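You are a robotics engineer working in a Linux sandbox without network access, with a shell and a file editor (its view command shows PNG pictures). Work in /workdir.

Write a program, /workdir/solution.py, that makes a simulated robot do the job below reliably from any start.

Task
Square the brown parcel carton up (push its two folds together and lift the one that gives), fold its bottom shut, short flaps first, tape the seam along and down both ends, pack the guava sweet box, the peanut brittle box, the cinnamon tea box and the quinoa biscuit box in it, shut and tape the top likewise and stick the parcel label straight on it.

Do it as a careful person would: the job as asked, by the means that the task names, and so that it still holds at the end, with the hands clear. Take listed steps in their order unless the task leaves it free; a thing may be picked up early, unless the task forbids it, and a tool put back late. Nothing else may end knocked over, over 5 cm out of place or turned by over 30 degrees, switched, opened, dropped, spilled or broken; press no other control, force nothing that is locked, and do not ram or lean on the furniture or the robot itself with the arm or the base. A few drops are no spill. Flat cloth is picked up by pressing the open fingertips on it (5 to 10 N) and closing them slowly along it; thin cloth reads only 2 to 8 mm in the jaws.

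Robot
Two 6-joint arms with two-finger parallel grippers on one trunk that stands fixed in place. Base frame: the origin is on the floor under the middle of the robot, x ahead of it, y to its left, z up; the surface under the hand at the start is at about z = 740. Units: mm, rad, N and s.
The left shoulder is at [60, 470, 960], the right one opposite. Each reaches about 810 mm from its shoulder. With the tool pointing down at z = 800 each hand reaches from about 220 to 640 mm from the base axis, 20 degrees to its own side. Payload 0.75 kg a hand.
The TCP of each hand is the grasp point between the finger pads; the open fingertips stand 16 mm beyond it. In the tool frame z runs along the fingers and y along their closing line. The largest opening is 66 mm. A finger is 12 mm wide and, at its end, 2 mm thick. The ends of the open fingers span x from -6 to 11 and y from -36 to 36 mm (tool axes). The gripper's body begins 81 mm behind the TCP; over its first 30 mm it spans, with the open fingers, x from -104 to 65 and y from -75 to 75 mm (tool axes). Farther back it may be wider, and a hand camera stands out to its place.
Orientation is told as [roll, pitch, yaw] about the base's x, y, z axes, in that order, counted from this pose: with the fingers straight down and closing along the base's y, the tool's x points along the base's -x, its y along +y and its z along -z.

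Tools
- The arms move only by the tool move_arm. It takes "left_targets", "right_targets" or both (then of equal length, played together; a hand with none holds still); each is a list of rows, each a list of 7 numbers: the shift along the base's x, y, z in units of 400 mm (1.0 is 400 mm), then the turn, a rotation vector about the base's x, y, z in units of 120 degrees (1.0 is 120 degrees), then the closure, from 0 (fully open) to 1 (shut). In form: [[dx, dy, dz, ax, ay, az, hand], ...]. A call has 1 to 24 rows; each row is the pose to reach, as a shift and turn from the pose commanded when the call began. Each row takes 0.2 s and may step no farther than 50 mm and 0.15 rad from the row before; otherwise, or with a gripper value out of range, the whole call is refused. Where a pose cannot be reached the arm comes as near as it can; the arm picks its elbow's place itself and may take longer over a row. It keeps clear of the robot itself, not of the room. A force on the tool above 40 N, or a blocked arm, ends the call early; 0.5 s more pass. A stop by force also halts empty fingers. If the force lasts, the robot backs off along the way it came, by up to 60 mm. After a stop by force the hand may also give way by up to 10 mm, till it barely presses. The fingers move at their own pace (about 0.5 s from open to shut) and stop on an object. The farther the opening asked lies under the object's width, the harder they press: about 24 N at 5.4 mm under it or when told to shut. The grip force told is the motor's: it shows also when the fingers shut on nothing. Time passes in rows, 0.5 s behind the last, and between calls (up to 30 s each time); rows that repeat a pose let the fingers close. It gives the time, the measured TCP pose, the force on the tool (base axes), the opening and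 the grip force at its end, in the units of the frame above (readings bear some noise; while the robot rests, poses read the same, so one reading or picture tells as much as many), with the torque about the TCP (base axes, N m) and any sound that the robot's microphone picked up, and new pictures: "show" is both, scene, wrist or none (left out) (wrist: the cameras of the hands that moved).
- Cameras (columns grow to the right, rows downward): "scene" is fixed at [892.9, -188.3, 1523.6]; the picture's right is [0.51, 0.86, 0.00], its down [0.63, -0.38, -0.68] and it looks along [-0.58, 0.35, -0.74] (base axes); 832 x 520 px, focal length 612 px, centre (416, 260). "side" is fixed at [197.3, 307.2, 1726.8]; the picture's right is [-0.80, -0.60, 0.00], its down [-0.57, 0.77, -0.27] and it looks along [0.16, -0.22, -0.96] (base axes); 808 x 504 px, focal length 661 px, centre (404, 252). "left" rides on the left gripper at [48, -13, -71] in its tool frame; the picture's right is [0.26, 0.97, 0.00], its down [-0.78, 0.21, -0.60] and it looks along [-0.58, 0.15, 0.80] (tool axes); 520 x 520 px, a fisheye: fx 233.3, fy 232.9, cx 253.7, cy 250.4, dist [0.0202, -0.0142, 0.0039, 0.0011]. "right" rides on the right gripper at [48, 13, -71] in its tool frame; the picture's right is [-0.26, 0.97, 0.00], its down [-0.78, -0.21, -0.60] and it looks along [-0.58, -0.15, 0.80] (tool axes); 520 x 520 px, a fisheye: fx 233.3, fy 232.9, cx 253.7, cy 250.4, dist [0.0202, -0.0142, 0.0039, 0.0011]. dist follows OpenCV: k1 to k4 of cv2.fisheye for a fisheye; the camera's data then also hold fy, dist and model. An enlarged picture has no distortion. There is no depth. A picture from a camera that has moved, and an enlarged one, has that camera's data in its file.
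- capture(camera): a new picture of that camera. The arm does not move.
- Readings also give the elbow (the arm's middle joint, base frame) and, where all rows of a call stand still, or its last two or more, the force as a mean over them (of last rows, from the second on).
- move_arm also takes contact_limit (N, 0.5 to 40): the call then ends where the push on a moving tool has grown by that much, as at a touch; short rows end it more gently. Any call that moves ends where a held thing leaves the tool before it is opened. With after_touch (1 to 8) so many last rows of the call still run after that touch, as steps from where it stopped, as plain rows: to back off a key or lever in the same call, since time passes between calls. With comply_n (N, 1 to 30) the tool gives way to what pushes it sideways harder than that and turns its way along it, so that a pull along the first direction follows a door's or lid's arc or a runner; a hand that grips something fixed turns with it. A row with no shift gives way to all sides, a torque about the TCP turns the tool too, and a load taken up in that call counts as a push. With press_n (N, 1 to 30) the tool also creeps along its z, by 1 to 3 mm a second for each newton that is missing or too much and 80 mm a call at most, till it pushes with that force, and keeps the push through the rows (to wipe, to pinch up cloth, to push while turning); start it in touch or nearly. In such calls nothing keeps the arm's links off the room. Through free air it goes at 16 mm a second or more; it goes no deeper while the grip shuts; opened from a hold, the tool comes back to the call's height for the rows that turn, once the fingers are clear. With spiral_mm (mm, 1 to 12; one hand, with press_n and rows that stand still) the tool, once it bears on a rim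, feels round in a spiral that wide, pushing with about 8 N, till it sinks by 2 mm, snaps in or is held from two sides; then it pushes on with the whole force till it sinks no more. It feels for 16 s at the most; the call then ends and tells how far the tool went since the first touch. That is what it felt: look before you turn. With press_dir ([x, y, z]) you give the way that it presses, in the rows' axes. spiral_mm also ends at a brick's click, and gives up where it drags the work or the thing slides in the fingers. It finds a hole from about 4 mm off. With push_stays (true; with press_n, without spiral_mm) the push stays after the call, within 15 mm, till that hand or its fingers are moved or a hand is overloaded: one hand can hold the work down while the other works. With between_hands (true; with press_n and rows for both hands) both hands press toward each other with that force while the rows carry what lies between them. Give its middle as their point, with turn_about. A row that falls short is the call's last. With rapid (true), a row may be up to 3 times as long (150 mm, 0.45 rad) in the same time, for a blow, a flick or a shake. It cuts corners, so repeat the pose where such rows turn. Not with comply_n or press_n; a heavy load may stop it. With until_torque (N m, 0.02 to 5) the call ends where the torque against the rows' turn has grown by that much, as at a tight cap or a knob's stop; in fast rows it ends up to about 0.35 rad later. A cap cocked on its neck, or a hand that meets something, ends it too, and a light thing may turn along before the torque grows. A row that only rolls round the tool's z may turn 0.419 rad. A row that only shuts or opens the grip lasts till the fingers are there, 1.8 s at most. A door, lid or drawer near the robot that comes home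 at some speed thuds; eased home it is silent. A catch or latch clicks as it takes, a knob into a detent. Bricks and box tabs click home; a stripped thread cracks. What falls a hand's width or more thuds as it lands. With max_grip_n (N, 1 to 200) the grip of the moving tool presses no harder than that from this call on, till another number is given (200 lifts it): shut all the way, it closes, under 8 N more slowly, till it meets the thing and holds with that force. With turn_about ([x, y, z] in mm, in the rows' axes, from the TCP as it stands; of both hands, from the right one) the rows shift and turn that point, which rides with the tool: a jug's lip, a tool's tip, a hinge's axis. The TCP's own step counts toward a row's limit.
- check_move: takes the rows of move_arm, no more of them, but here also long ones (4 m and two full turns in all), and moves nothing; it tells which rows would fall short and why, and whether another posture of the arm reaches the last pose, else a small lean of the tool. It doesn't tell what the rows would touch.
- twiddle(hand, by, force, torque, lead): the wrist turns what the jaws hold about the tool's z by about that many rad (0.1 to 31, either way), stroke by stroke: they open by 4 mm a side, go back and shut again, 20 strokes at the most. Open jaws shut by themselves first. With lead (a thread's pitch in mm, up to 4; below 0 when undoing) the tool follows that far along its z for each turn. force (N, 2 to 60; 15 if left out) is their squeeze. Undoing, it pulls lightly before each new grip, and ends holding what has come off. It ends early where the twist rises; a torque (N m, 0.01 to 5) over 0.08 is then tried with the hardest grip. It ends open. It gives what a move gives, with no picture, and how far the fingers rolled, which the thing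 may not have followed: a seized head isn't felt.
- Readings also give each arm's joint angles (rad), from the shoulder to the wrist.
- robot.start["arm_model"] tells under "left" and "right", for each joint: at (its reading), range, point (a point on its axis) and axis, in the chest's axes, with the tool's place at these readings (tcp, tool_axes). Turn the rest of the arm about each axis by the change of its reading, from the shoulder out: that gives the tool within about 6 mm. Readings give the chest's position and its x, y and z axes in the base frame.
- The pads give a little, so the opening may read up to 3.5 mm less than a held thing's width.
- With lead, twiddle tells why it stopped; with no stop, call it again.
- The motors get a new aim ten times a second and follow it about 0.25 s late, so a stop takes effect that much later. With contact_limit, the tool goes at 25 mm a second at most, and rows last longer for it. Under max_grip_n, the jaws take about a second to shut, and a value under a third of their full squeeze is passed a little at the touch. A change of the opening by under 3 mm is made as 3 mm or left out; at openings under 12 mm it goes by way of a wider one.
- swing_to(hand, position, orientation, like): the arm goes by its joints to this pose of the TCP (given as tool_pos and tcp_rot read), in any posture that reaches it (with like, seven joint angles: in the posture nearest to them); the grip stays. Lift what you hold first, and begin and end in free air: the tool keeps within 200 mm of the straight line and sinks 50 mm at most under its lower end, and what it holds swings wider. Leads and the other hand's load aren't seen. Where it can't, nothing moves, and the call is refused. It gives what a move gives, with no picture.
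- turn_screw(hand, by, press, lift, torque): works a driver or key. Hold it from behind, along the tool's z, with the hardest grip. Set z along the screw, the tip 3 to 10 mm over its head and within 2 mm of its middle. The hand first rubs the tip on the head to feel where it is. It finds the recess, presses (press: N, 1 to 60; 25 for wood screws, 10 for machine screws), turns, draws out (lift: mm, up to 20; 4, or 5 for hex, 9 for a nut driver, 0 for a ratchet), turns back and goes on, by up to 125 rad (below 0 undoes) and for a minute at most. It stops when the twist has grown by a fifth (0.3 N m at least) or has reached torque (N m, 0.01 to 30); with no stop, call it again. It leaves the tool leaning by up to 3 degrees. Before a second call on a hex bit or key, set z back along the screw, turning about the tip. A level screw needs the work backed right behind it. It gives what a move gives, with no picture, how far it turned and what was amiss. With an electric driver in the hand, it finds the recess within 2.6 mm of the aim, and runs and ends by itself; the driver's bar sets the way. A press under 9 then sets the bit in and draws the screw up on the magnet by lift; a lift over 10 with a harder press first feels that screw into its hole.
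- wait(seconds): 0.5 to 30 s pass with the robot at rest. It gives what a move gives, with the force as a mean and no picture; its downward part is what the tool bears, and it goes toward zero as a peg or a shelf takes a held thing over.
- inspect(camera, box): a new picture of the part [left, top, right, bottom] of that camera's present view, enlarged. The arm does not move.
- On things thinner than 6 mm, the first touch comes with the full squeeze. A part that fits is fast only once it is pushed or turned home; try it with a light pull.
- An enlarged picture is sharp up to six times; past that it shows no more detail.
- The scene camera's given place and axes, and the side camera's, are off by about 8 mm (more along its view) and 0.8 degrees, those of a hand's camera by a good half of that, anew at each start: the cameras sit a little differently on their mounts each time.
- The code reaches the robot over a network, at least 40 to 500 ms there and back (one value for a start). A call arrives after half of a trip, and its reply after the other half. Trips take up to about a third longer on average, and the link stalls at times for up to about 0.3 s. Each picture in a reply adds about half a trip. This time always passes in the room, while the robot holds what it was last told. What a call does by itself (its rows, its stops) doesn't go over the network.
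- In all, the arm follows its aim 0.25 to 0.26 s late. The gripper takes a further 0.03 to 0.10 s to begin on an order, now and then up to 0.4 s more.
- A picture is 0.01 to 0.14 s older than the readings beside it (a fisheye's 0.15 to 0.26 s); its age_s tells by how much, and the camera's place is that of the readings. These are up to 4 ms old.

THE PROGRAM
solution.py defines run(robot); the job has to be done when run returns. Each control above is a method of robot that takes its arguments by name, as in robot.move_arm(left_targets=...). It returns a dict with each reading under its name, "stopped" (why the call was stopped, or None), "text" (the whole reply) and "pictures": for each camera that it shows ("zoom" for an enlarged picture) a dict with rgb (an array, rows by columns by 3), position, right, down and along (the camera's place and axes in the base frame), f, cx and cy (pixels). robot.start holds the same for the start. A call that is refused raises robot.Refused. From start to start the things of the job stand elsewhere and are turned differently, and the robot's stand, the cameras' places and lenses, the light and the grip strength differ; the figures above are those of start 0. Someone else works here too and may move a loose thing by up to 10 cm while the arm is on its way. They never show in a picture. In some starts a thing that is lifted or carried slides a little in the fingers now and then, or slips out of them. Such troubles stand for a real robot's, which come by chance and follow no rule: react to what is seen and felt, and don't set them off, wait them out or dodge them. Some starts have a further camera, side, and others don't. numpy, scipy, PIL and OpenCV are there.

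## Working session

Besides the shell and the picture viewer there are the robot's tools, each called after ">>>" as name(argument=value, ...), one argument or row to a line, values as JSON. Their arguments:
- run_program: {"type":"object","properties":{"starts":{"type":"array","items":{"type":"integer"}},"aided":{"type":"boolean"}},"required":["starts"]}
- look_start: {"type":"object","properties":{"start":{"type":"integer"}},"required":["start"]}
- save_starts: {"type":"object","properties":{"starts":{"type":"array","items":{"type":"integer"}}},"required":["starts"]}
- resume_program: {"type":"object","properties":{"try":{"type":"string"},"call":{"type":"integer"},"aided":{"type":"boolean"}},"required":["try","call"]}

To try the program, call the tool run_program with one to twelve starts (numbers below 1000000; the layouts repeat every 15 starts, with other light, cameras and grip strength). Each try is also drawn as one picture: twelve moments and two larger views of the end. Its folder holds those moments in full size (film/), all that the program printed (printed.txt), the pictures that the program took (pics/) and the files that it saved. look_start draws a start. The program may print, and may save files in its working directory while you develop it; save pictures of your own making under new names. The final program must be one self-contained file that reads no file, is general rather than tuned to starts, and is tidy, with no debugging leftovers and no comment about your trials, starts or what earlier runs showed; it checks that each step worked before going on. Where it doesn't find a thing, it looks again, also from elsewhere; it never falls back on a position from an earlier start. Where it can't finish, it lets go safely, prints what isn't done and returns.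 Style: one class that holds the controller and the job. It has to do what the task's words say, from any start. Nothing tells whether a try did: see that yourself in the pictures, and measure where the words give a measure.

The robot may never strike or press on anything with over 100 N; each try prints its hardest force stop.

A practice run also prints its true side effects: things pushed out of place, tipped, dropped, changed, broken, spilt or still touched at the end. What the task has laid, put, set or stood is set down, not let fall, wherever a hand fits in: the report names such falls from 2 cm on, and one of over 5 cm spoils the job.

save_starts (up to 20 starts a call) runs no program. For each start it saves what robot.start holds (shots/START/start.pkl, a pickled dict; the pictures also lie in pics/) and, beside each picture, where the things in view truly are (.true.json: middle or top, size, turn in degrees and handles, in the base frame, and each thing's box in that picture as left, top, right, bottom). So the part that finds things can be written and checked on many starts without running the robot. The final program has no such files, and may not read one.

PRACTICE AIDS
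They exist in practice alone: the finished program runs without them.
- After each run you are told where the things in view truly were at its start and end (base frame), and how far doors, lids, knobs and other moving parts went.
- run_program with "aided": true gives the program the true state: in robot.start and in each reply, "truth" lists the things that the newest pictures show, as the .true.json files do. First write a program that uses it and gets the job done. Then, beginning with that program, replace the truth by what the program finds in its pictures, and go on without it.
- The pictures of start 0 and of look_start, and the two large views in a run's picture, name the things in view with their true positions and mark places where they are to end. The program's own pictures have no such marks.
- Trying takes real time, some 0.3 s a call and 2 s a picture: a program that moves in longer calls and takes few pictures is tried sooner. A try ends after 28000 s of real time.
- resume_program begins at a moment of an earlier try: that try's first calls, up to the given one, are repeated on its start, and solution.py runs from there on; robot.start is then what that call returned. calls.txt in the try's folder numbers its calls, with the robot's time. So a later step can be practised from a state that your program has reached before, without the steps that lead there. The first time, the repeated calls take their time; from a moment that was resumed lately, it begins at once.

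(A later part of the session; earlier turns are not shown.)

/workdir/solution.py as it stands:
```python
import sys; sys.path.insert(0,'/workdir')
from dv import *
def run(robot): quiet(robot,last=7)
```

>>> run_program(
  starts=[0,5,8,11],
  aided=true,
)

```text
start 0: the program ran to its end; ended at 236 s after 85 calls; force stops 0; side effects: parcel left is still touched; picture: runs/055_start0/film.png
truly, at the start (base frame, mm): guava sweet box middle [348.0, -59.0, 768.0], turned -92.0 degrees; brown parcel carton inside top [374.0, 258.0, 818.0], turned -56.0 degrees; peanut brittle box middle [344.0, -171.0, 766.0], turned -92.0 degrees; cinnamon tea box middle [434.0, -62.0, 769.0], turned -92.0 degrees; quinoa biscuit box middle [430.0, -174.0, 767.0], turned -92.0 degrees; parcel label middle [548.0, -21.0, 815.0], turned -96.0 degrees; brown parcel carton left top flap middle [462.0, 359.0, 748.0], turned to 0.0 degrees (shut 90.0, open 0.0); brown parcel carton left wall middle [391.0, 312.0, 748.0], turned to 2.0 degrees (shut 90.0, open 0.0); brown parcel carton front top flap middle [485.0, 332.0, 742.0], turned to 0.0 degrees (shut 90.0, open 0.0); goods board middle [389.0, -116.0, 744.0], turned -92.0 degrees; brown parcel carton left bottom flap middle [321.0, 265.0, 748.0], turned to 0.0 degrees (shut 90.0, open 0.0); brown parcel carton front bottom flap middle [337.0, 234.0, 742.0], turned to 0.0 degrees (shut 90.0, open 0.0); brown parcel carton back top flap middle [568.0, 207.0, 751.0], turned to 0.0 degrees (shut 90.0, open 0.0); brown parcel carton back wall middle [494.0, 158.0, 751.0], turned to 178.0 degrees (shut 90.0, open 0.0); red tape gun middle [452.0, 592.0, 769.0], turned -2.0 degrees; brown parcel carton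 back bottom flap middle [420.0, 109.0, 751.0], turned to 0.0 degrees (shut 90.0, open 0.0)
truly, at the end (base frame, mm): brown parcel carton middle [413.0, 352.0, 743.0], turned -106.0 degrees; guava sweet box middle [346.0, -88.0, 768.0], turned -94.0 degrees; brown parcel carton inside top [370.0, 364.0, 819.0], turned -106.0 degrees; peanut brittle box middle [338.0, -199.0, 766.0], turned -94.0 degrees; cinnamon tea box middle [432.0, -94.0, 769.0], turned -94.0 degrees; quinoa biscuit box middle [424.0, -205.0, 767.0], turned -94.0 degrees; parcel label middle [548.0, -21.0, 815.0], turned -96.0 degrees; brown parcel carton left wall middle [423.0, 386.0, 750.0], turned to 2.0 degrees (shut 90.0, open 0.0); brown parcel carton right wall middle [362.0, 174.0, 744.0], turned to 2.0 degrees (shut 90.0, open 0.0); brown parcel carton left top flap middle [505.0, 362.0, 749.0], turned to 0.3 degrees (shut 90.0, open 0.0); brown parcel carton right top flap middle [443.0, 151.0, 744.0], turned to 0.3 degrees (shut 90.0, open 0.0); brown parcel carton back wall middle [371.0, 208.0, 751.0], turned to 178.0 degrees (shut 90.0, open 0.0); brown parcel carton left bottom flap middle [341.0, 410.0, 750.0], turned to -0.4 degrees (shut 90.0, open 0.0); brown parcel carton right bottom flap middle [280.0, 198.0, 744.0], turned to -0.0 degrees (shut 90.0, open 0.0); red tape gun middle [452.0, 592.0, 769.0], turned -2.0 degrees; brown parcel carton front top flap middle [499.0, 328.0, 743.0], turned to 0.1 degrees (shut 90.0, open 0.0)
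truly, parts that move: brown parcel carton left top flap turns from 90 (shut) to 0 (open) degrees: 0 at the start, 0 to 0.3 on the way, 0.3 at the end; brown parcel carton left wall turns from 90 (shut) to 0 (open) degrees: 2 at the start, 2 to 4.2 on the way, 2 at the end; brown parcel carton front top flap turns from 90 (shut) to 0 (open) degrees: 0 at the start, 0 to 0.1 on the way, 0.1 at the end; brown parcel carton left bottom flap turns from 90 (shut) to 0 (open) degrees: 0 at the start, -0.4 to 0.2 on the way, -0.4 at the end; brown parcel carton front bottom flap turns from 90 (shut) to 0 (open) degrees: 0 at the start, 0 to 0.1 on the way, -0 at the end; brown parcel carton back top flap turns from 90 (shut) to 0 (open) degrees: 0 at the start, 0 to 0.1 on the way, 0.1 at the end; brown parcel carton back wall turns from 90 (shut) to 0 (open) degrees: 178 at the start, 175.8 to 178 on the way, 178 at the end; brown parcel carton back bottom flap turns from 90 (shut) to 0 (open) degrees: 0 at the start, 0 to 0.5 on the way, 0.5 at the end
  85 !! stopped in row 9 (right hand): the arm was blocked (hand on something outside); the commanded pose is now the measured one
  85 TROUBLE a move was cut short (stopped in row 9 (right hand): the arm was blocked (hand on something outside); the commanded pose is now the measured one) [('square', 919), ('push_folds', 977), ('
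  85 FAILED square the carton 
  85 END stage 1 t=236

start 5: the program ran to its end; ended at 258 s after 121 calls; force stops 0; side effects: none; picture: runs/055_start5/film.png
truly, at the start (base frame, mm): guava sweet box middle [405.0, -127.0, 768.0], turned 81.0 degrees; brown parcel carton inside top [388.0, 371.0, 818.0], turned -73.0 degrees; peanut brittle box middle [423.0, -16.0, 766.0], turned 81.0 degrees; cinnamon tea box middle [320.0, -113.0, 769.0], turned 81.0 degrees; quinoa biscuit box middle [338.0, -3.0, 767.0], turned 81.0 degrees; parcel label middle [544.0, 32.0, 815.0], turned -77.0 degrees; goods board middle [371.0, -65.0, 744.0], turned 81.0 degrees; brown parcel carton right bottom flap middle [404.0, 183.0, 744.0], turned to -0.0 degrees (shut 90.0, open 0.0); brown parcel carton back bottom flap middle [390.0, 215.0, 751.0], turned to 0.0 degrees (shut 90.0, open 0.0); brown parcel carton left bottom flap middle [339.0, 393.0, 748.0], turned to 0.0 degrees (shut 90.0, open 0.0); brown parcel carton front bottom flap middle [345.0, 358.0, 742.0], turned to 0.0 degrees (shut 90.0, open 0.0); label feeder middle [569.0, 38.0, 777.0], turned -77.0 degrees; brown parcel carton left wall middle [420.0, 418.0, 748.0], turned to 2.0 degrees (shut 90.0, open 0.0); brown parcel carton right wall middle [485.0, 208.0, 744.0], turned to 2.0 degrees (shut 90.0, open 0.0); brown parcel carton back wall middle [475.0, 241.0, 751.0], turned to 178.0 degrees (shut 90.0, open 0.0); brown parcel carton left top flap middle [501.0, 443.0, 748.0], turned to 0.0 degrees (shut 90.0, open 0.0)
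truly, at the end (base frame, mm): guava sweet box middle [405.0, -127.0, 768.0], turned 81.0 degrees; brown parcel carton inside top [372.0, 386.0, 819.0], turned -94.0 degrees; peanut brittle box middle [423.0, -16.0, 766.0], turned 81.0 degrees; cinnamon tea box middle [320.0, -113.0, 769.0], turned 81.0 degrees; quinoa biscuit box middle [338.0, -3.0, 767.0], turned 81.0 degrees; parcel label middle [544.0, 32.0, 815.0], turned -77.0 degrees; brown parcel carton left wall middle [419.0, 418.0, 748.0], turned to 2.0 degrees (shut 90.0, open 0.0); brown parcel carton left top flap middle [504.0, 413.0, 748.0], turned to 0.0 degrees (shut 90.0, open 0.0); brown parcel carton left bottom flap middle [334.0, 423.0, 748.0], turned to 0.4 degrees (shut 90.0, open 0.0); red tape gun middle [442.0, 661.0, 769.0], turned 5.0 degrees; brown parcel carton front top flap middle [506.0, 377.0, 742.0], turned to 0.0 degrees (shut 90.0, open 0.0); brown parcel carton front bottom flap middle [328.0, 389.0, 742.0], turned to -0.0 degrees (shut 90.0, open 0.0); brown parcel carton back wall middle [407.0, 233.0, 751.0], turned to 178.0 degrees (shut 90.0, open 0.0); brown parcel carton back top flap middle [496.0, 228.0, 751.0], turned to 0.0 degrees (shut 90.0, open 0.0); brown parcel carton back bottom flap middle [319.0, 239.0, 751.0], turned to 0.5 degrees (shut 90.0, open 0.0); brown parcel carton right wall middle [405.0, 198.0, 744.0], turned to 2.0 degrees (shut 90.0, open 0.0)
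truly, parts that move: brown parcel carton right bottom flap turns from 90 (shut) to 0 (open) degrees: -0 at the start, -0.1 to -0 on the way, -0.1 at the end; brown parcel carton back bottom flap turns from 90 (shut) to 0 (open) degrees: 0 at the start, 0 to 0.5 on the way, 0.5 at the end; brown parcel carton left bottom flap turns from 90 (shut) to 0 (open) degrees: 0 at the start, 0 to 0.4 on the way, 0.4 at the end; brown parcel carton front bottom flap turns from 90 (shut) to 0 (open) degrees: 0 at the start, 0 to 0 on the way, -0 at the end; brown parcel carton left wall turns from 90 (shut) to 0 (open) degrees: 2 at the start, 2 to 2 on the way, 2 at the end; brown parcel carton right wall turns from 90 (shut) to 0 (open) degrees: 2 at the start, 2 to 2 on the way, 2 at the end; brown parcel carton back wall turns from 90 (shut) to 0 (open) degrees: 178 at the start, 178 to 178 on the way, 178 at the end; brown parcel carton left top flap turns from 90 (shut) to 0 (open) degrees: 0 at the start, 0 to 0 on the way, 0 at the end
  94 TROUBLE the carton has moved [('square', 921), ('slide', 947), ('confirm', 849)]
 121 TROUBLE the right hand cannot reach [401. 108. 835.] [('square', 919), ('push_folds', 971), ('travel', 616)]
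 121 FAILED square the carton 
 121 END stage 1 t=258

start 8: the program ran to its end; ended at 444 s after 165 calls; force stops 0; side effects: parcel goods was pushed out of place; picture: runs/055_start8/film.png
truly, at the start (base frame, mm): brown parcel carton middle [523.0, 269.0, 742.0], turned -120.0 degrees; guava sweet box middle [429.0, -81.0, 768.0], turned -111.0 degrees; brown parcel carton inside top [484.0, 291.0, 818.0], turned -120.0 degrees; peanut brittle box middle [389.0, -186.0, 766.0], turned -111.0 degrees; cinnamon tea box middle [509.0, -112.0, 769.0], turned -111.0 degrees; quinoa biscuit box middle [469.0, -217.0, 767.0], turned -111.0 degrees; parcel label middle [646.0, -82.0, 815.0], turned -88.0 degrees; brown parcel carton back bottom flap middle [371.0, 183.0, 751.0], turned to 0.0 degrees (shut 90.0, open 0.0); brown parcel carton right bottom flap middle [357.0, 151.0, 744.0], turned to -0.0 degrees (shut 90.0, open 0.0); brown parcel carton back wall middle [448.0, 139.0, 751.0], turned to 178.0 degrees (shut 90.0, open 0.0); brown parcel carton right wall middle [431.0, 108.0, 744.0], turned to 2.0 degrees (shut 90.0, open 0.0); brown parcel carton front bottom flap middle [446.0, 313.0, 742.0], turned to 0.0 degrees (shut 90.0, open 0.0); goods board middle [449.0, -149.0, 744.0], turned -111.0 degrees; brown parcel carton left bottom flap middle [466.0, 342.0, 748.0], turned to 0.0 degrees (shut 90.0, open 0.0); brown parcel carton back top flap middle [526.0, 95.0, 751.0], turned to 0.0 degrees (shut 90.0, open 0.0); brown parcel carton left wall middle [540.0, 299.0, 748.0], turned to 2.0 degrees (shut 90.0, open 0.0)
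truly, at the end (base frame, mm): brown parcel carton middle [431.0, 320.0, 742.0], turned -94.0 degrees; guava sweet box middle [422.0, -156.0, 768.0], turned -90.0 degrees; brown parcel carton inside top [386.0, 323.0, 818.0], turned -94.0 degrees; peanut brittle box middle [422.0, -268.0, 766.0], turned -90.0 degrees; cinnamon tea box middle [507.0, -155.0, 769.0], turned -89.0 degrees; quinoa biscuit box middle [508.0, -267.0, 767.0], turned -89.0 degrees; parcel label middle [646.0, -82.0, 815.0], turned -88.0 degrees; brown parcel carton left wall middle [433.0, 355.0, 748.0], turned to 2.0 degrees (shut 90.0, open 0.0); brown parcel carton right wall middle [418.0, 135.0, 744.0], turned to 2.0 degrees (shut 90.0, open 0.0); brown parcel carton right bottom flap middle [333.0, 141.0, 744.0], turned to -0.0 degrees (shut 90.0, open 0.0); brown parcel carton left bottom flap middle [348.0, 360.0, 748.0], turned to 0.3 degrees (shut 90.0, open 0.0); brown parcel carton back wall middle [420.0, 170.0, 751.0], turned to 178.0 degrees (shut 90.0, open 0.0); brown parcel carton left top flap middle [518.0, 349.0, 748.0], turned to 0.1 degrees (shut 90.0, open 0.0); brown parcel carton back bottom flap middle [332.0, 176.0, 751.0], turned to 0.3 degrees (shut 90.0, open 0.0); brown parcel carton right top flap middle [503.0, 129.0, 744.0], turned to 0.1 degrees (shut 90.0, open 0.0); brown parcel carton front bottom flap middle [342.0, 326.0, 742.0], turned to 0.0 degrees (shut 90.0, open 0.0)
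truly, parts that move: brown parcel carton back bottom flap turns from 90 (shut) to 0 (open) degrees: 0 at the start, 0 to 0.3 on the way, 0.3 at the end; brown parcel carton right bottom flap turns from 90 (shut) to 0 (open) degrees: -0 at the start, -0.3 to -0 on the way, -0 at the end; brown parcel carton back wall turns from 90 (shut) to 0 (open) degrees: 178 at the start, 177.9 to 178 on the way, 178 at the end; brown parcel carton right wall turns from 90 (shut) to 0 (open) degrees: 2 at the start, 2 to 2.1 on the way, 2 at the end; brown parcel carton front bottom flap turns from 90 (shut) to 0 (open) degrees: 0 at the start, -0.4 to 0 on the way, 0 at the end; brown parcel carton left bottom flap turns from 90 (shut) to 0 (open) degrees: 0 at the start, 0 to 0.5 on the way, 0.3 at the end; brown parcel carton back top flap turns from 90 (shut) to 0 (open) degrees: 0 at the start, 0 to 0.3 on the way, 0.3 at the end; brown parcel carton left wall turns from 90 (shut) to 0 (open) degrees: 2 at the start, 2 to 2.1 on the way, 2 at the end
  96 TROUBLE the carton has moved [('square', 921), ('slide', 947), ('confirm', 849)]
 165 FAILED square the carton the carton has moved
 165 END stage 1 t=444

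start 11: the program ran to its end; ended at 462 s after 171 calls; force stops 0; side effects: none; picture: runs/055_start11/film.png
truly, at the start (base frame, mm): brown parcel carton middle [372.0, 294.0, 742.0], turned -88.0 degrees; guava sweet box middle [328.0, -54.0, 768.0], turned -89.0 degrees; brown parcel carton inside top [328.0, 292.0, 818.0], turned -88.0 degrees; peanut brittle box middle [331.0, -166.0, 766.0], turned -89.0 degrees; cinnamon tea box middle [414.0, -52.0, 769.0], turned -89.0 degrees; quinoa biscuit box middle [417.0, -164.0, 767.0], turned -89.0 degrees; parcel label middle [533.0, -31.0, 815.0], turned -110.0 degrees; brown parcel carton left top flap middle [456.0, 332.0, 748.0], turned to 0.0 degrees (shut 90.0, open 0.0); brown parcel carton left wall middle [371.0, 329.0, 748.0], turned to 2.0 degrees (shut 90.0, open 0.0); brown parcel carton front top flap middle [461.0, 297.0, 742.0], turned to 0.0 degrees (shut 90.0, open 0.0); goods board middle [373.0, -109.0, 744.0], turned -89.0 degrees; brown parcel carton left bottom flap middle [286.0, 326.0, 748.0], turned to 0.0 degrees (shut 90.0, open 0.0); brown parcel carton back bottom flap middle [289.0, 141.0, 751.0], turned to 0.0 degrees (shut 90.0, open 0.0); brown parcel carton front bottom flap middle [283.0, 291.0, 742.0], turned to 0.0 degrees (shut 90.0, open 0.0); brown parcel carton back wall middle [378.0, 144.0, 751.0], turned to 178.0 degrees (shut 90.0, open 0.0); brown parcel carton back top flap middle [466.0, 147.0, 751.0], turned to 0.0 degrees (shut 90.0, open 0.0)
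truly, at the end (base frame, mm): brown parcel carton middle [396.0, 261.0, 742.0], turned -97.0 degrees; guava sweet box middle [328.0, -83.0, 768.0], turned -91.0 degrees; brown parcel carton inside top [352.0, 266.0, 818.0], turned -97.0 degrees; peanut brittle box middle [326.0, -195.0, 766.0], turned -91.0 degrees; cinnamon tea box middle [414.0, -85.0, 769.0], turned -91.0 degrees; quinoa biscuit box middle [412.0, -196.0, 767.0], turned -91.0 degrees; parcel label middle [533.0, -31.0, 815.0], turned -110.0 degrees; brown parcel carton left wall middle [400.0, 296.0, 748.0], turned to 2.0 degrees (shut 90.0, open 0.0); brown parcel carton left bottom flap middle [316.0, 306.0, 748.0], turned to 0.4 degrees (shut 90.0, open 0.0); brown parcel carton left top flap middle [485.0, 286.0, 748.0], turned to 0.2 degrees (shut 90.0, open 0.0); red tape gun middle [458.0, 601.0, 769.0], turned -14.0 degrees; brown parcel carton front bottom flap middle [308.0, 272.0, 742.0], turned to 0.0 degrees (shut 90.0, open 0.0); brown parcel carton front top flap middle [484.0, 251.0, 742.0], turned to 0.1 degrees (shut 90.0, open 0.0); brown parcel carton back wall middle [379.0, 112.0, 751.0], turned to 178.0 degrees (shut 90.0, open 0.0); brown parcel carton back top flap middle [467.0, 102.0, 751.0], turned to -0.2 degrees (shut 90.0, open 0.0); brown parcel carton back bottom flap middle [291.0, 123.0, 751.0], turned to 0.5 degrees (shut 90.0, open 0.0)
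truly, parts that move: brown parcel carton left top flap turns from 90 (shut) to 0 (open) degrees: 0 at the start, 0 to 0.2 on the way, 0.2 at the end; brown parcel carton left wall turns from 90 (shut) to 0 (open) degrees: 2 at the start, 2 to 3.7 on the way, 2 at the end; brown parcel carton front top flap turns from 90 (shut) to 0 (open) degrees: 0 at the start, 0 to 0.2 on the way, 0.1 at the end; brown parcel carton left bottom flap turns from 90 (shut) to 0 (open) degrees: 0 at the start, 0 to 0.4 on the way, 0.4 at the end; brown parcel carton back bottom flap turns from 90 (shut) to 0 (open) degrees: 0 at the start, -0.2 to 0.5 on the way, 0.5 at the end; brown parcel carton front bottom flap turns from 90 (shut) to 0 (open) degrees: 0 at the start, 0 to 0 on the way, 0 at the end; brown parcel carton back wall turns from 90 (shut) to 0 (open) degrees: 178 at the start, 176.3 to 178 on the way, 178 at the end; brown parcel carton back top flap turns from 90 (shut) to 0 (open) degrees: 0 at the start, -0.2 to 0 on the way, -0.2 at the end
 171 FAILED square the carton it does not come out right
 171 END stage 1 t=462
```

```bash
cd /workdir; for k in 0 5; do echo "--- $k"; cut -c1-150 runs/055_start$k/log.txt | sed 's/ b:.*//' ; done; grep -E "slide|push_folds" runs/055_start0/moves.txt | cut -c1-230 | head -20
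```

```text
--- 0
   0 == 0 find the things t=0/0
  30   surv carton 0 [455.2 220.8  33.9] moved [15.2 20.8 33.9] err [2.8 0.3 0.1] q76 s99 wall 2/2
  30   surv gun 0 [366.  578.   -1.9] moved [-74.   78.   -1.9] err  q91 s97 
  30   surv label 0 [551.2 -18.5  -5.1] moved [111.2 -18.5  -5.1] err [3.2 2.5 0.9] q79 s71 
  30   surv guava  0 [348.2 -57.   88.1] moved [-91.8  73.   88.1] err [0.2 2.  0.1] q88 s83 
  30   surv peanut 0 [ 344.  -169.8   87.9] moved [-96.  -39.8  87.9] err [ 0.   1.2 -0.1] q87 s72 
  30   surv cinnam 0 [436.  -59.8  87.9] moved [-4.  70.2 87.9] err [ 2.   2.2 -0.1] q85 s86 
  30   surv quinoa 0 [ 431.  -172.5   87.6] moved [ -9.  -42.5  87.6] err [ 1.   1.5 -0.4] q89 s89 
  30 == 1 square the carton t=48/91
  34   loca carton 0 [455.5 223.5  33.5] moved [ 0.2  2.8 -0.4] err [ 3.1  3.  -0.3] q87 s100 wall 2/2
  39   conf carton 0 [454.5 218.5  34. ] moved [-1.  -5.   0.5] err [ 2.1 -2.   0.2] q68 s96 wall 2/2
  48   loca carton 0 [419.2 276.5  -6.5] moved [-0.8  1.5 -1.5] err [3.1 3.  0.2] q86 s100 wall 2/2
  52   conf carton 0 [420.  273.8  -7.1] moved [ 0.8 -2.8 -0.6] err [ 3.8  0.3 -0.4] q63 s99 wall 2/2
  65   loca carton 0 [398.7 153.4  -4.1] moved [-17.8 -98.2   2.4] err [ 3.6  2.  -0. ] q89 s99 wall 2/2
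  69   conf carton 0 [393.9 149.9  -4.9] moved [-4.8 -3.5 -0.8] err [-1.1 -1.5 -0.8] q70 s98 wall 2/2
  77   loca carton 0 [398.  291.  -15.5] moved [-2.   1.  -0.5] err [2.2 2.5 0. ] q85 s100 wall 2/2
  81   conf carton 0 [399.  288.5 -16. ] moved [ 1.  -2.5 -0.5] err [ 3.2 -0.  -0.5] q62 s99 wall 2/2
  85 !! stopped in row 9 (right hand): the arm was blocked (hand on something outside); the commanded pose is now the measured one
  85 TROUBLE a move was cut short (stopped in row 9 (right hand): the arm was blocked (hand on something outside); the commanded pose is now the measu
  85 FAILED square the carton 
  85 END stage 1 t=236
--- 5
   0 == 0 find the things t=0/0
  30   surv carton 0 [452.5 313.2  17. ] moved [ 12.5 113.2  17. ] err [ 0.2  0.3 -0.3] q83 s99 wall 2/2
  30   surv gun 0 [358. 637.   5.] moved [-82. 137.   5.] err  q92 s98 
  30   surv label 0 [542.8  32.5  14.1] moved [102.8  32.5  14.1] err [-1.2  0.5  1.1] q84 s58 
  30   surv guava  0 [ 404.5 -126.2   81. ] moved [-35.5   3.8  81. ] err [-0.5  0.8  0. ] q86 s86 
  30   surv peanut 0 [422.8 -15.5  82.1] moved [-17.2 114.5  82.1] err [-0.2  0.5  1.1] q87 s62 
  30   surv cinnam 0 [ 319.2 -112.8   80.9] moved [-120.8   17.2   80.9] err [-0.8  0.2 -0.1] q89 s84 
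  30   surv quinoa 0 [337.   -1.5  81.8] moved [-103.   128.5   81.8] err [-1.   1.5  0.8] q91 s91 
  30 == 1 square the carton t=36/89
  34   loca carton 0 [450.5 315.   17.1] moved [-2.   1.8  0.1] err [-1.9  2.  -0.1] q88 s100 wall 2/2
  38   conf carton 0 [452.8 312.   16.5] moved [ 2.2 -3.  -0.6] err [ 0.3 -1.  -0.7] q63 s98 wall 2/2
  46   loca carton 0 [434.8 320.8   6.1] moved [34.8 15.8 11.1] err [-1.7  2.3 -0.3] q90 s99 wall 2/2
  50   conf carton 0 [436.2 316.    5.9] moved [ 1.5 -4.8 -0.2] err [-0.2 -2.4 -0.5] q68 s98 wall 2/2
  57   loca carton 0 [434.8 323.8   4.4] moved [34.8 18.8  9.4] err [-1.2  1.8 -0.5] q89 s99 wall 2/2
  61   conf carton 0 [435.8 319.8   4.4] moved [ 1. -4.  0.] err [-0.2 -2.2 -0.5] q69 s98 wall 2/2
  68   loca carton 0 [434.5 324.2   4.5] moved [34.5 19.2  9.5] err [-1.8  2.2  0. ] q89 s99 wall 2/2
  72   conf carton 0 [435.8 318.8   4. ] moved [ 1.2 -5.5 -0.5] err [-0.5 -3.2 -0.5] q72 s99 wall 2/2
  79   loca carton 0 [423.5 318.8  -0.1] moved [23.5 13.8  4.9] err [-1.6  2.8 -0. ] q90 s99 wall 2/2
  83   conf carton 0 [424.2 312.8  -0.6] moved [ 0.8 -6.  -0.5] err [-0.9 -3.2 -0.5] q73 s98 wall 2/2
  90   loca carton 0 [417.5 314.8  -1. ] moved [17.5  9.8  4. ] err [-1.9  3.  -0.1] q90 s99 wall 2/2
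  94   conf carton 0 [418.5 307.2  -1.5] moved [ 1.  -7.5 -0.5] err [-0.8 -4.5 -0.6] q74 s98 wall 2/2
  94 TROUBLE the carton has moved [('square', 921), ('slide', 947), ('confirm', 849)]
  98   loca carton 0 [417.5 314.2  -1. ] moved [-1.   7.   0.5] err [-1.8  2.5 -0.1] q86 s99 wall 2/2
 102   conf carton 0 [419.  308.2  -1.5] moved [ 1.5 -6.  -0.5] err [-0.3 -3.5 -0.6] q72 s98 wall 2/2
 109   loca carton 0 [414.5 311.2  -2.6] moved [14.5  6.2  2.4] err [-1.3  1.8  0. ] q89 s99 wall 2/2
 113   conf carton 0 [415.  306.5  -3.4] moved [ 0.5 -4.8 -0.8] err [-0.9 -3.  -0.7] q74 s98 wall 2/2
 120   loca carton 0 [410.5 310.8  -3.5] moved [10.5  5.8  1.5] err [-1.6  2.7  0.1] q89 s99 wall 2/2
 121 TROUBLE the right hand cannot reach [401. 108. 835.] [('square', 919), ('push_folds', 971), ('travel', 616)]
 121 FAILED square the carton 
 121 END stage 1 t=258
40 slide 948 | l [-94.3 197.6  11.9] lag [ 0.6  2.5 -0. ] F [-1.3  3.1  2.1] w 0.0 | r [ -95.5 -194.8   11.1] lag [-0.5  0.1 -0.9] F [-7.9 -3.4  2.8] w 0.0 
41 slide 949 | l [-27.4 237.3   5.7] lag [ 1.5 -0.8  0.6] F [-1.7  4.6  0.9] w 0.0 | r [-149.1 -114.9    7.4] lag [ 2.4 -1.9  2.3] F [ 7.7  1.1 -2.7] w 0.0 
42 slide 949 | l [ 46.5 273.    6.4] lag [ 1.2 -0.4  0.4] F [-1.3  0.9  1.9] w 0.0 | r [-198.5  -27.1    4.4] lag [-2.3  2.9 -1.6] F [ 9.2  7.9 -4.3] w 0.0 
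43 slide 950 | l [ 48.6 275.   75.4] lag [ 2.  -0.1  0.5] F [ 0.1 -0.2 -4. ] w 0.0 | r [-199.4  -29.2   75.1] lag [-1.9  2.5  0.1] F [ 0.5  1.7 -3.4] w 0.0 
53 push_folds 973 | l [ -1.7 195.5   9.2] lag [-1.7 -0.3 -0.9] F [ 1.  -0.4  1.9] w 0.0 | r [  -0.3 -197.7   17.2] lag [-0.2 -1.6 -0.9] F [-1.5 -3.2  3. ] w 0.0 
54 push_folds 974 | l [ -2.5 185.3   0.3] lag [-2.5 -1.5 -2.7] F [3.7 4.5 2.9] w 0.0 | r [  -0.3 -186.9   12.8] lag [-0.3  0.2  1.6] F [ -4.8 -12.1   2.1] w 0.0 
55 push_folds 976 | l [ -5.3 137.9   1.3] lag [ -4.7 -48.5  -2. ] F [ 1.8  0.1 -0.3] w 0.0 | r [ -44.5 -151.9   44. ] lag [-44.   34.3  22.2] F [ 0.8  0.6 -2.8] w 0.0 
56 push_folds 977 | l [ -1.9 136.2   0.8] lag [-1.8 -8.1 -2.3] F [-4.2  0.3  1.6] w 0.0 | r [  -7.5 -162.1  127.3] lag [-7.3  3.7 -1.5] F [ 4.5  7.7 -2.7] w 0.0 
57 push_folds 977 | l [-0.2 83.  58.6] lag [-0.4  4.1 -1.2] F [ 3.6  7.5 -3.8] w 0.0 | r [ -10.1 -133.4  152.8] lag [-9.8  3.6 -3.1] F [-1.8 -3.1  1.5] w 0.0 
58 push_folds 977 | l [  0.3  23.7 157.4] lag [ 0.2  1.  -0.9] F [-1.1  4.6 -2.1] w 0.0 | r [ -11.1 -131.8  154.2] lag [-10.8   5.3  -1.9] F [-2.3 -4.4  0.1] w 0.0 
59 push_folds 977 heard: thud | l [ -2.9  53.7 105.9] lag [-2.8 -6.9 -1.5] F [0.9 0.9 2.8] w 0.0 | r [  -8.3 -132.8  154.7] lag [-8.   4.2 -1.4] F [-3.1 -4.5  1.7] w 0.0 
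60 push_folds 977 | l [-1.2 83.5  0.7] lag [-1.2 -3.5 -2.4] F [-5.1 -1.5  4. ] w 0.0 | r [  -4.1 -134.1  154.3] lag [-3.9  2.9 -1.8] F [-0.8 -2.3  0.9] w 0.0 
61 push_folds 978 | l [ -3.  122.2  49.9] lag [-3.   0.2 -3.1] F [ 4.1  1.  -3.9] w 0.0 | r [  -0.7 -171.2  206.6] lag [-0.7  0.8  0.5] F [ 3.8  7.6 -2.9] w 0.0 
70 slide 948 | l [-95.  195.6  12.1] lag [-0.1  0.8  0.1] F [ 0.6 -0.4  2.5] w 0.0 | r [ -95.8 -195.8   11.3] lag [-0.8 -0.8 -0.7] F [-0.2  0.1  1.3] w 0.0 
71 slide 949 | l [-79.5 262.    4.4] lag [ 1.6 -0.3 -0.7] F [-3.2  1.8  2.1] w 0.0 | r [-114.8 -107.3    6.2] lag [1.6 0.7 1.2] F [ -2.9 -12.    2.9] w 0.0 
72 slide 949 | l [-63.9 346.3   4.4] lag [ 1.2  1.6 -1.6] F [-3.2 -1.9  1.5] w 0.0 | r [-141.2  -35.4    4.2] lag [-2.8  0.9 -1.8] F [ 3.5 11.9 -3.3] w 0.0 
73 slide 950 | l [-63.7 348.8  74.8] lag [ 1.1  2.  -0.2] F [ 0.  -0.6 -2.8] w 0.0 | r [-140.6  -37.3   72.2] lag [-1.8  0.9 -2.8] F [-0.4  1.8 -2.6] w 0.0 
82 push_folds 973 | l [ -1.6 195.7  10.7] lag [-1.6 -0.2  0.7] F [1.  0.7 2.2] w 0.0 | r [   0.2 -197.2   16.8] lag [ 0.2 -1.2 -1.4] F [-0.6 -2.1  3.5] w 0.0 
83 push_folds 974 | l [  0.3 185.3   2.4] lag [ 0.3 -1.6 -0.6] F [ 3.7  5.2 -1.8] w 0.0 | r [  -0.2 -186.2   12.3] lag [-0.2  0.8  1. ] F [ -2.3 -12.6   2.7] w 0.0 
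84 push_folds 976 | l [ -1.3 184.1   2.9] lag [-1.4 -2.7 -0.1] F [ 1.4 23.   0.2] w 0.0 | r [   1.2 -186.4   18.3] lag [ 1.2  0.6 -2.9] F [  0.2 -20.9  -4.5] w 0.0 
```

```bash
cd /workdir; cat runs/018_start11/solution.py; head -40 runs/018_start11/printed.txt | cut -c1-220; grep -E "push_folds" runs/055_start11/moves.txt | cut -c1-230 | head -24
```

```text
import sys; sys.path.insert(0,'/workdir')
from dv import *
def run(robot):
    d=D(robot,ck='014_start11/t90')
    c=vec(*d.T['c']['centre']); e=heading(d.T['c']['yaw']); n=np.cross(Z,e)   # e: from A to C
    A=c-110*e; B=c+110*e; A[2]=743; B[2]=744
    RL=d.aimed('left')[1]; RR=d.aimed('right')[1]; C=tipof(d,'right'); A0=tipof(d,'left')
    def show(k):
        d.rep(k); print('   tips',tipof(d,'left')-B,tipof(d,'right')-B); d.see(k,c+80*Z,250,cams=['scene'])
    def go(th,F):
        a=np.radians(th-90); P=B+turn(n,th-90)@(A0-B); u=unit(C-P)
        return d.move(at(P,RL,push=F*u),at(C,RR,push=-F*u),dwell=1,pace=8)
    for th in (90,100,110,120,130,140):
        go(th,6)
        if th in(100,120,140): show(f'o{th}')
    for th,F in ((130,5),(120,4),(110,3),(100,3),(90,2)): go(th,F)
    show('back')
    d.move(at(A0-20*e,RL,push=0*e),at(C+30*e,RR,push=0*e),pace=6,dwell=2); show('rel')
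    d.ck('end')
o100 #53 t=55/5 |l [375.  413.  793.5] e=[ 1.4 -3.4  1.4] er=[-0.3  0.1 -0.2] F=[ 2.4  3.6 -4.7] w=0.0 |r [386.5 170.8 900.9] e=[-1.6  2.1 -0. ] er=[ 0.1 -0.1  0.2] F=[-0.8 -4.8  5.6] w=0.0
   tips [-12.3 214.3  38.3] [ -2.   -2.1 150.4]
o100: wall 101/101 bottom L0,R-0,F0,B0 top L0,R-0,F0,B0 c [378.0, 293.0, 762.0] -86.0 11 in [334.0, 275.0, 838.0] -86.0
o120 #56 t=60/13 |l [373.4 385.5 865.9] e=[-2.  -5.3  1.4] er=[-0.6  0.4 -0.5] F=[ 0.8  1.5 -4.8] w=0.0 |r [380.2 174.2 900.3] e=[-7.9  5.5 -0.7] er=[0.3 0.  1.1] F=[-0.4 -2.5  3.2] w=0.0
   tips [-14.1 186.7 110.7] [ -8.5   1.3 149.8]
o120: wall 123/123 bottom L0,R-0,F0,B0 top L0,R-0,F0,B0 c [377.0, 279.0, 798.0] -85.0 31 in [336.0, 236.0, 864.0] -85.0
o140 #59 t=64/20 |l [382.  348.2 924.1] e=[3.2 6.3 0.4] er=[0.2 0.1 1.1] F=[-1.2  8.3 -3. ] w=0.0 |r [394.9 166.  898.5] e=[ 6.8 -2.7 -2.5] er=[ 0.1 -0.3 -0.1] F=[ 0.7 -7.   2.2] w=0.0
   tips [ -5.1 149.5 168.8] [  6.5  -6.8 147.9]
o140: wall 135/135 bottom L0,R-0,F0,B0 top L0,R-0,F0,B0 c [385.0, 268.0, 826.0] -85.0 51 in [345.0, 205.0, 875.0] -85.0
back #65 t=75/35 |l [375.2 419.8 753.8] e=[1.8 0.2 0.1] er=[ 0.2 -0.2  0. ] F=[-5.6 -0.7  6.9] w=0.0 |r [379.5 174.4 900.8] e=[-8.6  5.7 -0.1] er=[0.4 0.3 1. ] F=[-0.4  0.6  4.4] w=0.0
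   tips [-12.1 221.1  -1.6] [ -9.2   1.6 150.4]
back: wall 92/92 bottom L0,R-0,F0,B0 top L0,R-0,F0,B0 c [379.0, 296.0, 742.0] -86.0 0 in [335.0, 293.0, 818.0] -86.0
rel #67 t=77/38 |l [373.1 434.3 753.7] e=[ 1.1 -5.2  0. ] er=[-0.4 -0.  -1.1] F=[-3.4 -4.2  5.1] w=0.0 |r [388.3 138.7 893.8] e=[-1.9 -0.  -7.1] er=[-0.4  0.3  0.3] F=[ 6.1  7.2 -3.8] w=0.0
   tips [-14.4 235.6  -1.5] [ -0.3 -34.2 143.2]
rel: wall 84/84 bottom L0,R-0,F0,B0 top L0,R-0,F0,B0 c [379.0, 296.0, 742.0] -86.0 0 in [335.0, 293.0, 818.0] -86.0
CK end call 68
50 push_folds 973 | l [ -1.7 195.9  10. ] lag [-1.6  0.1 -0.1] F [ 0.3 -0.4  2.2] w 0.0 | r [   0.4 -196.2   18. ] lag [ 0.5 -0.2 -0.2] F [0.  0.9 1.1] w 0.0 
51 push_folds 974 | l [ -1.6 181.    1.9] lag [-1.4 -5.8 -1.2] F [ 3.1  1.5 -0.8] w 0.0 | r [  -5.7 -182.4   14. ] lag [-5.7  4.5  2.7] F [-4.3 -8.9  2. ] w 0.0 
52 push_folds 976 | l [ -3.2 140.3   2.8] lag [ -2.6 -46.1  -0.5] F [ 2.5  1.  -0.2] w 0.0 | r [ -42.9 -153.7   41.3] lag [-42.4  32.5  19.5] F [-0.5 -0.4 -3. ] w 0.0 
53 push_folds 977 | l [ -0.9 136.3   3.4] lag [-0.6 -8.   0.3] F [-4.4 -1.5  1.1] w 0.0 | r [  -7.6 -161.8  127. ] lag [-7.4  4.  -1.9] F [ 5.   8.1 -3.1] w 0.0 
54 push_folds 977 | l [-0.2 79.  61.2] lag [-0.1  0.1  1.3] F [ 2.6  6.2 -4.8] w 0.0 | r [  -8.1 -134.   151.4] lag [-7.9  3.1 -4.6] F [-0.8 -3.4  1.2] w 0.0 
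55 push_folds 977 | l [  0.1  24.3 161.8] lag [0.1 1.7 3.5] F [-0.4  5.5 -0.3] w 0.0 | r [  -9.1 -131.9  154.7] lag [-8.9  5.1 -1.4] F [-1.7 -2.2  0.5] w 0.0 
56 push_folds 977 heard: thud | l [ -2.6  52.9 107.4] lag [-2.3 -7.8 -0.1] F [1.1 0.  2.5] w 0.0 | r [  -8.1 -132.5  153.7] lag [-7.8  4.6 -2.3] F [-0.1  1.7  1.2] w 0.0 
57 push_folds 977 | l [ 0.  82.9  2.9] lag [ 0.2 -4.1 -0.2] F [-3.3 -0.2  2.9] w 0.0 | r [  -3.1 -134.4  153.8] lag [-3.   2.6 -2.3] F [-1.4 -1.2  1.7] w 0.0 
58 push_folds 978 | l [ -1.1 120.4  53.7] lag [-1.  -1.5  0.6] F [ 3.3  1.  -4.1] w 0.0 | r [  -1.4 -170.6  206.7] lag [-1.3  1.4  0.7] F [ 4.1  6.6 -3.6] w 0.0 
79 push_folds 973 | l [ -0.1 196.5   9.7] lag [-0.1  0.5 -0.3] F [0.5 0.9 1.7] w 0.0 | r [  -0.7 -196.1   16.9] lag [-0.7 -0.2 -1.4] F [-0.3  1.7  2.1] w 0.0 
80 push_folds 974 | l [  0.1 182.5   2.2] lag [ 0.2 -4.4 -0.8] F [ 3.4  1.9 -0.6] w 0.0 | r [  -4.5 -183.1   13.4] lag [-4.4  3.8  2.1] F [-3.7 -9.   2.2] w 0.0 
81 push_folds 976 | l [ -3.  141.1   2.5] lag [ -2.4 -45.4  -0.7] F [1.5 1.5 0.1] w 0.0 | r [ -44.  -153.7   40.6] lag [-43.6  32.5  18.8] F [ 1.3  2.3 -3.9] w 0.0 
82 push_folds 977 | l [ -0.1 137.5   3.5] lag [ 0.1 -6.8  0.4] F [-4.6 -1.1  2.3] w 0.0 | r [  -7.5 -163.6  125.7] lag [-7.5  2.1 -3.1] F [ 5.1  8.5 -2.3] w 0.0 
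83 push_folds 977 | l [-1.6 69.6 62.1] lag [-1.4 -9.2  2.2] F [ 3.7  0.5 -3.8] w 0.0 | r [  -7.2 -135.4  150.3] lag [-7.1  1.7 -5.6] F [-2.5 -2.5  1.7] w 0.0 
84 push_folds 977 | l [ -3.2  12.8 159.7] lag [-2.9 -9.9  1.4] F [-0.9  0.8 -2.9] w 0.0 | r [  -8.4 -133.2  152.4] lag [-8.3  3.8 -3.6] F [-0.1 -1.4  0.6] w 0.0 
85 push_folds 977 | l [ -1.4  53.8 107.1] lag [-1.1 -6.9 -0.3] F [2.2 0.7 2.4] w 0.0 | r [  -8.  -133.4  152.2] lag [-7.8  3.6 -3.8] F [0.2 0.4 0.8] w 0.0 
86 push_folds 977 | l [-0.9 83.4  2.1] lag [-0.7 -3.7 -0.9] F [-3.5 -0.9  2.5] w 0.0 | r [  -3.1 -135.4  152.1] lag [-3.1  1.6 -4. ] F [-0.4  1.7  1.6] w 0.0 
87 push_folds 978 | l [ -1.4 121.6  51.4] lag [-1.3 -0.5 -1.6] F [ 2.1  1.2 -3.5] w 0.0 | r [  -0.5 -172.5  203.7] lag [-0.5 -0.5 -2.3] F [ 2.4  5.3 -2.9] w 0.0 
107 push_folds 973 | l [ -0.6 196.   10.6] lag [-0.6  0.1  0.6] F [1.1 1.8 1.7] w 0.0 | r [   0.6 -196.6   18.4] lag [ 0.5 -0.5  0.2] F [ 1.3 -0.6  2.4] w 0.0 
108 push_folds 974 | l [ -0.8 182.3   3.5] lag [-0.7 -4.5  0.4] F [ 3.2  1.2 -1. ] w 0.0 | r [  -3.4 -183.    14.5] lag [-3.3  3.9  3.3] F [-4.6 -8.1  2.1] w 0.0 
109 push_folds 976 | l [ -3.8 139.5   3.9] lag [ -3.2 -47.    0.6] F [ 3.2  0.7 -0.4] w 0.0 | r [ -41.7 -152.7   44.1] lag [-41.3  33.5  22.3] F [ 4.3  9.6 -3.5] w 0.0 
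110 push_folds 977 | l [ -0.8 137.    4.3] lag [-0.6 -7.3  1.2] F [-4.4 -0.6  2.6] w 0.0 | r [  -7.4 -161.7  128. ] lag [-7.2  4.  -0.9] F [ 4.2  8.3 -2.9] w 0.0 
111 push_folds 977 | l [-1.3 68.3 63.6] lag [ -1.2 -10.5   3.7] F [ 4.   0.9 -3.6] w 0.0 | r [  -9.  -133.1  152.3] lag [-8.7  4.  -3.6] F [-0.4 -3.4  2. ] w 0.0 
112 push_folds 977 | l [ -4.7  11.4 162. ] lag [ -4.4 -11.3   3.6] F [ 2.3  0.5 -2. ] w 0.0 | r [ -10.1 -132.5  152.3] lag [-9.8  4.6 -3.7] F [-1.8 -4.8 -0.4] w 0.0 
```

```bash
cd /workdir; ls -d runs/01[2-4]*; cat runs/014_start11/solution.py; head -30 runs/014_start11/printed.txt | cut -c1-220;  grep -E "slide" runs/055_start5/moves.txt | cut -c1-230 | head -8
```

```text
runs/012_start0
runs/013_start11
runs/014_start11
import sys; sys.path.insert(0,'/workdir')
from dv import *
def run(robot):
    d=D(robot,ck='013_start11/end')
    for h in HANDS: d.push[h]=d.push[h]*0.6
    c=vec(*d.T['c']['centre']); e=heading(d.T['c']['yaw']); n=np.cross(Z,e)   # e: from A to C
    A=c-110*e; B=c+110*e; A[2]=743; B[2]=744
    RL=d.aimed('left')[1]
    def show(k):
        d.rep(k); print('   tips',tipof(d,'left')-A,tipof(d,'right')-B); d.see(k,c+50*Z,300,cams=['side'])
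    for th,F in [(15,8),(25,6),(35,5),(45,4),(55,3),(65,3),(75,2),(85,2),(90,2),(97,2)]:
        C=B+150*(e*np.cos(np.radians(th))+Z*np.sin(np.radians(th)))+2*e+2*Z; u=unit(C-A)
        RR=tool_axes(leaning(-e,28+th*0.42),x=-n)
        ok=d.move(Step(push=F*e),at(C,RR,push=-F*u),dwell=2,pace=8)
        if th in(25,45,65,90,97): show(f'c{th}')
        if th==90: d.ck('t90')
    d.move(Step(push=0*e),at(C+30*e,RR,push=0*e),dwell=2,pace=5); show('rel30')
    d.move(Step(push=0*e),at(C+60*e+40*Z,RR,push=0*e),dwell=2,pace=8); show('rel60')
    d.call('wait',seconds=10); show('wait')
    d.ck('end')
c25 #40 t=37/7 |l [371.6 418.7 753.7] e=[ 0.9  1.3 -0.6] er=[-0.1  0.1  0.3] F=[-2.7  6.7  3.8] w=0.0 |r [395.5  34.1 815.5] e=[ 4.  -4.5 -6.4] er=[-0.5 -0.1 -0.3] F=[ 6.7 -1.4 -2.3] w=0.0
   tips [-0.2  1.4 -0.6] [  11.3 -142.3   58.9]
c25: wall 9/9 bottom L0,R-0,F0,B0 top L0,R-0,F0,B0 c [376.0, 298.0, 752.0] -86.0 5 in [331.0, 302.0, 829.0] -86.0
c45 #43 t=41/17 |l [373.5 419.9 753.8] e=[ 2.8  2.5 -0.5] er=[-0.  -0.5  0.6] F=[2.2 5.9 1.5] w=0.0 |r [394.2  63.7 858.5] e=[ 4.2 -3.  -4.5] er=[-0.3 -0.  -0.4] F=[ 0.3 -2.4 -2.4] w=0.0
   tips [ 1.8  2.6 -0.5] [  10.  -111.   103.5]
c45: wall 40/40 bottom L0,R-0,F0,B0 top L0,R-0,F0,B0 c [377.0, 299.0, 745.0] -86.0 2 in [332.0, 297.0, 821.0] -86.0
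c65 #46 t=46/24 |l [373.3 419.5 753.7] e=[ 2.6  2.1 -0.6] er=[-0.  -0.5  0.6] F=[0.  3.2 4. ] w=0.0 |r [391.2 105.3 886. ] e=[ 3.3 -2.5 -5. ] er=[-0.6 -0.2 -0.1] F=[-4.  -8.1  2.6] w=0.0
   tips [ 1.6  2.2 -0.6] [  6.8 -67.9 132.8]
c65: wall 62/62 bottom L0,R-0,F0,B0 top L0,R-0,F0,B0 c [377.0, 298.0, 742.0] -86.0 0 in [333.0, 294.0, 819.0] -86.0
c90 #50 t=52/34 |l [373.3 419.5 753.7] e=[ 2.6  2.1 -0.6] er=[-0.  -0.6  0.5] F=[-0.4  1.8  3. ] w=0.0 |r [388.  168.8 901. ] e=[ 3.4 -1.  -1.6] er=[-0.2 -0.3 -0.5] F=[-3.  -7.   4.3] w=0.0
   tips [ 1.6  2.2 -0.6] [  3.7  -2.9 150.4]
c90: wall 89/89 bottom L0,R-0,F0,B0 top L0,R-0,F0,B0 c [377.0, 297.0, 743.0] -86.0 0 in [333.0, 293.0, 819.0] -86.0
CK t90 call 51
c97 #52 t=54/38 |l [373.4 419.9 753.7] e=[ 2.7  2.5 -0.6] er=[-0.  -0.2  0.8] F=[-0.4  2.3  3. ] w=0.0 |r [390.4 184.5 899.7] e=[ 6.7 -3.1 -1. ] er=[-0.2 -0.2 -0.7] F=[ -3.7 -10.8   5. ] w=0.0
   tips [ 1.7  2.5 -0.6] [  6.   13.2 149.8]
c97: wall 95/95 bottom L0,R-0,F0,B0 top L0,R-0,F0,B0 c [378.0, 297.0, 743.0] -86.0 0 in [333.0, 293.0, 819.0] -86.0
rel30 #54 t=57/43 |l [373.4 419.9 753.8] e=[ 2.7  2.5 -0.5] er=[ 0.1 -0.2  0.5] F=[-1.5 -0.6  4.2] w=0.0 |r [389.  156.1 899.1] e=[ 3.7 -1.7 -1.5] er=[ 0.   0.1 -0.3] F=[ 5.4  6.3 -1.7] w=0.0
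   tips [ 1.7  2.6 -0.6] [  4.5 -15.3 149.4]
rel30: wall 84/84 bottom L0,R-0,F0,B0 top L0,R-0,F0,B0 c [377.0, 297.0, 742.0] -86.0 0 in [333.0, 294.0, 819.0] -86.0
rel60 #56 t=60/48 |l [373.4 419.8 753.8] e=[ 2.7  2.4 -0.5] er=[ 0.1 -0.2  0.5] F=[-0.6  1.2  4.3] w=0.0 |r [385.7 127.4 933.3] e=[-1.1 -0.3 -7.4] er=[-0.5  0.2  0.3] F=[ 5.8  7.2 -3.1] w=0.0
   tips [ 1.7  2.5 -0.6] [  1.1 -44.1 183.4]
rel60: wall 40/40 bottom L0,R-0,F0,B0 top L0,R-0,F0,B0 c [377.0, 297.0, 742.0] -86.0 0 in [333.0, 294.0, 818.0] -86.0
wait #58 t=71/57 |l [373.4 419.8 753.8] e=[ 2.7  2.4 -0.5] er=[ 0.1 -0.2  0.4] F=[-0.1  1.7  3.5] w=0.0 |r [385.4 126.9 935.9] e=[-1.4 -0.9 -4.8] er=[-0.5  0.1  0.4] F=[ 3.5  4.1 -2.2] w=0.0
   tips [ 1.7  2.5 -0.6] [  0.8 -44.6 185.9]
wait: wall 40/40 bottom L0,R-0,F0,B0 top L0,R-0,F0,B0 c [377.0, 297.0, 742.0] -86.0 0 in [333.0, 294.0, 818.0] -86.0
CK end call 59
39 slide 948 | l [-95.  196.7  12.7] lag [-0.   1.6  0.7] F [0.6 0.2 2.2] w 0.0 | r [ -95.1 -194.9   13.1] lag [-0.1  0.1  1. ] F [-2.8 -2.2  2.1] w 0.0 
40 slide 949 | l [-86.2 198.9   6.9] lag [-2.9 -4.4  1.9] F [-6.5 -0.3  9.2] w 0.0 | r [-154.6 -159.     7.4] lag [-0.1  2.4  2.3] F [ 7.7  6.9 -5. ] w 0.0 
41 slide 949 | l [-66.4 221.9   6. ] lag [-0.3  1.2 -0.1] F [-2.9 -0.4  2.6] w 0.0 | r [-212.3 -137.7    7.3] lag [-0.1  0.9  1.3] F [ 6.1  8.  -3.5] w 0.0 
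42 slide 950 | l [-66.1 224.   75.1] lag [-0.8  1.4  0.1] F [-0.3 -0.6 -3.2] w 0.0 | r [-214.  -140.2   76.6] lag [-1.   0.2  1.5] F [-0.3  0.6 -3.1] w 0.0 
51 slide 948 | l [-94.  195.3  12.2] lag [1.  0.3 0.2] F [0.6 0.9 1.3] w 0.0 | r [ -93.1 -195.4   12.4] lag [ 1.8 -0.4  0.4] F [-2.6 -4.6  2.5] w 0.0 
52 slide 949 | l [-91.8 196.2   5.9] lag [ 0.3 -0.4 -0.1] F [-2.1 -2.7  1.7] w 0.0 | r [-166.2 -181.3    7.5] lag [0.7 2.6 1.5] F [ 3.5  9.3 -4.3] w 0.0 
53 slide 950 | l [-91.6 199.2  74.6] lag [ 0.1  0.6 -0.4] F [ 0.4  0.1 -2.7] w 0.0 | r [-167.8 -185.    76.5] lag [-0.5  1.   1.6] F [-0.  -0.3 -3.5] w 0.0 
62 slide 948 | l [-94.4 195.8  12.8] lag [0.5 0.8 0.8] F [0.8 0.9 3. ] w 0.0 | r [ -94.  -194.5   14. ] lag [0.9 0.4 2. ] F [-2.7 -4.5  1.7] w 0.0 
```

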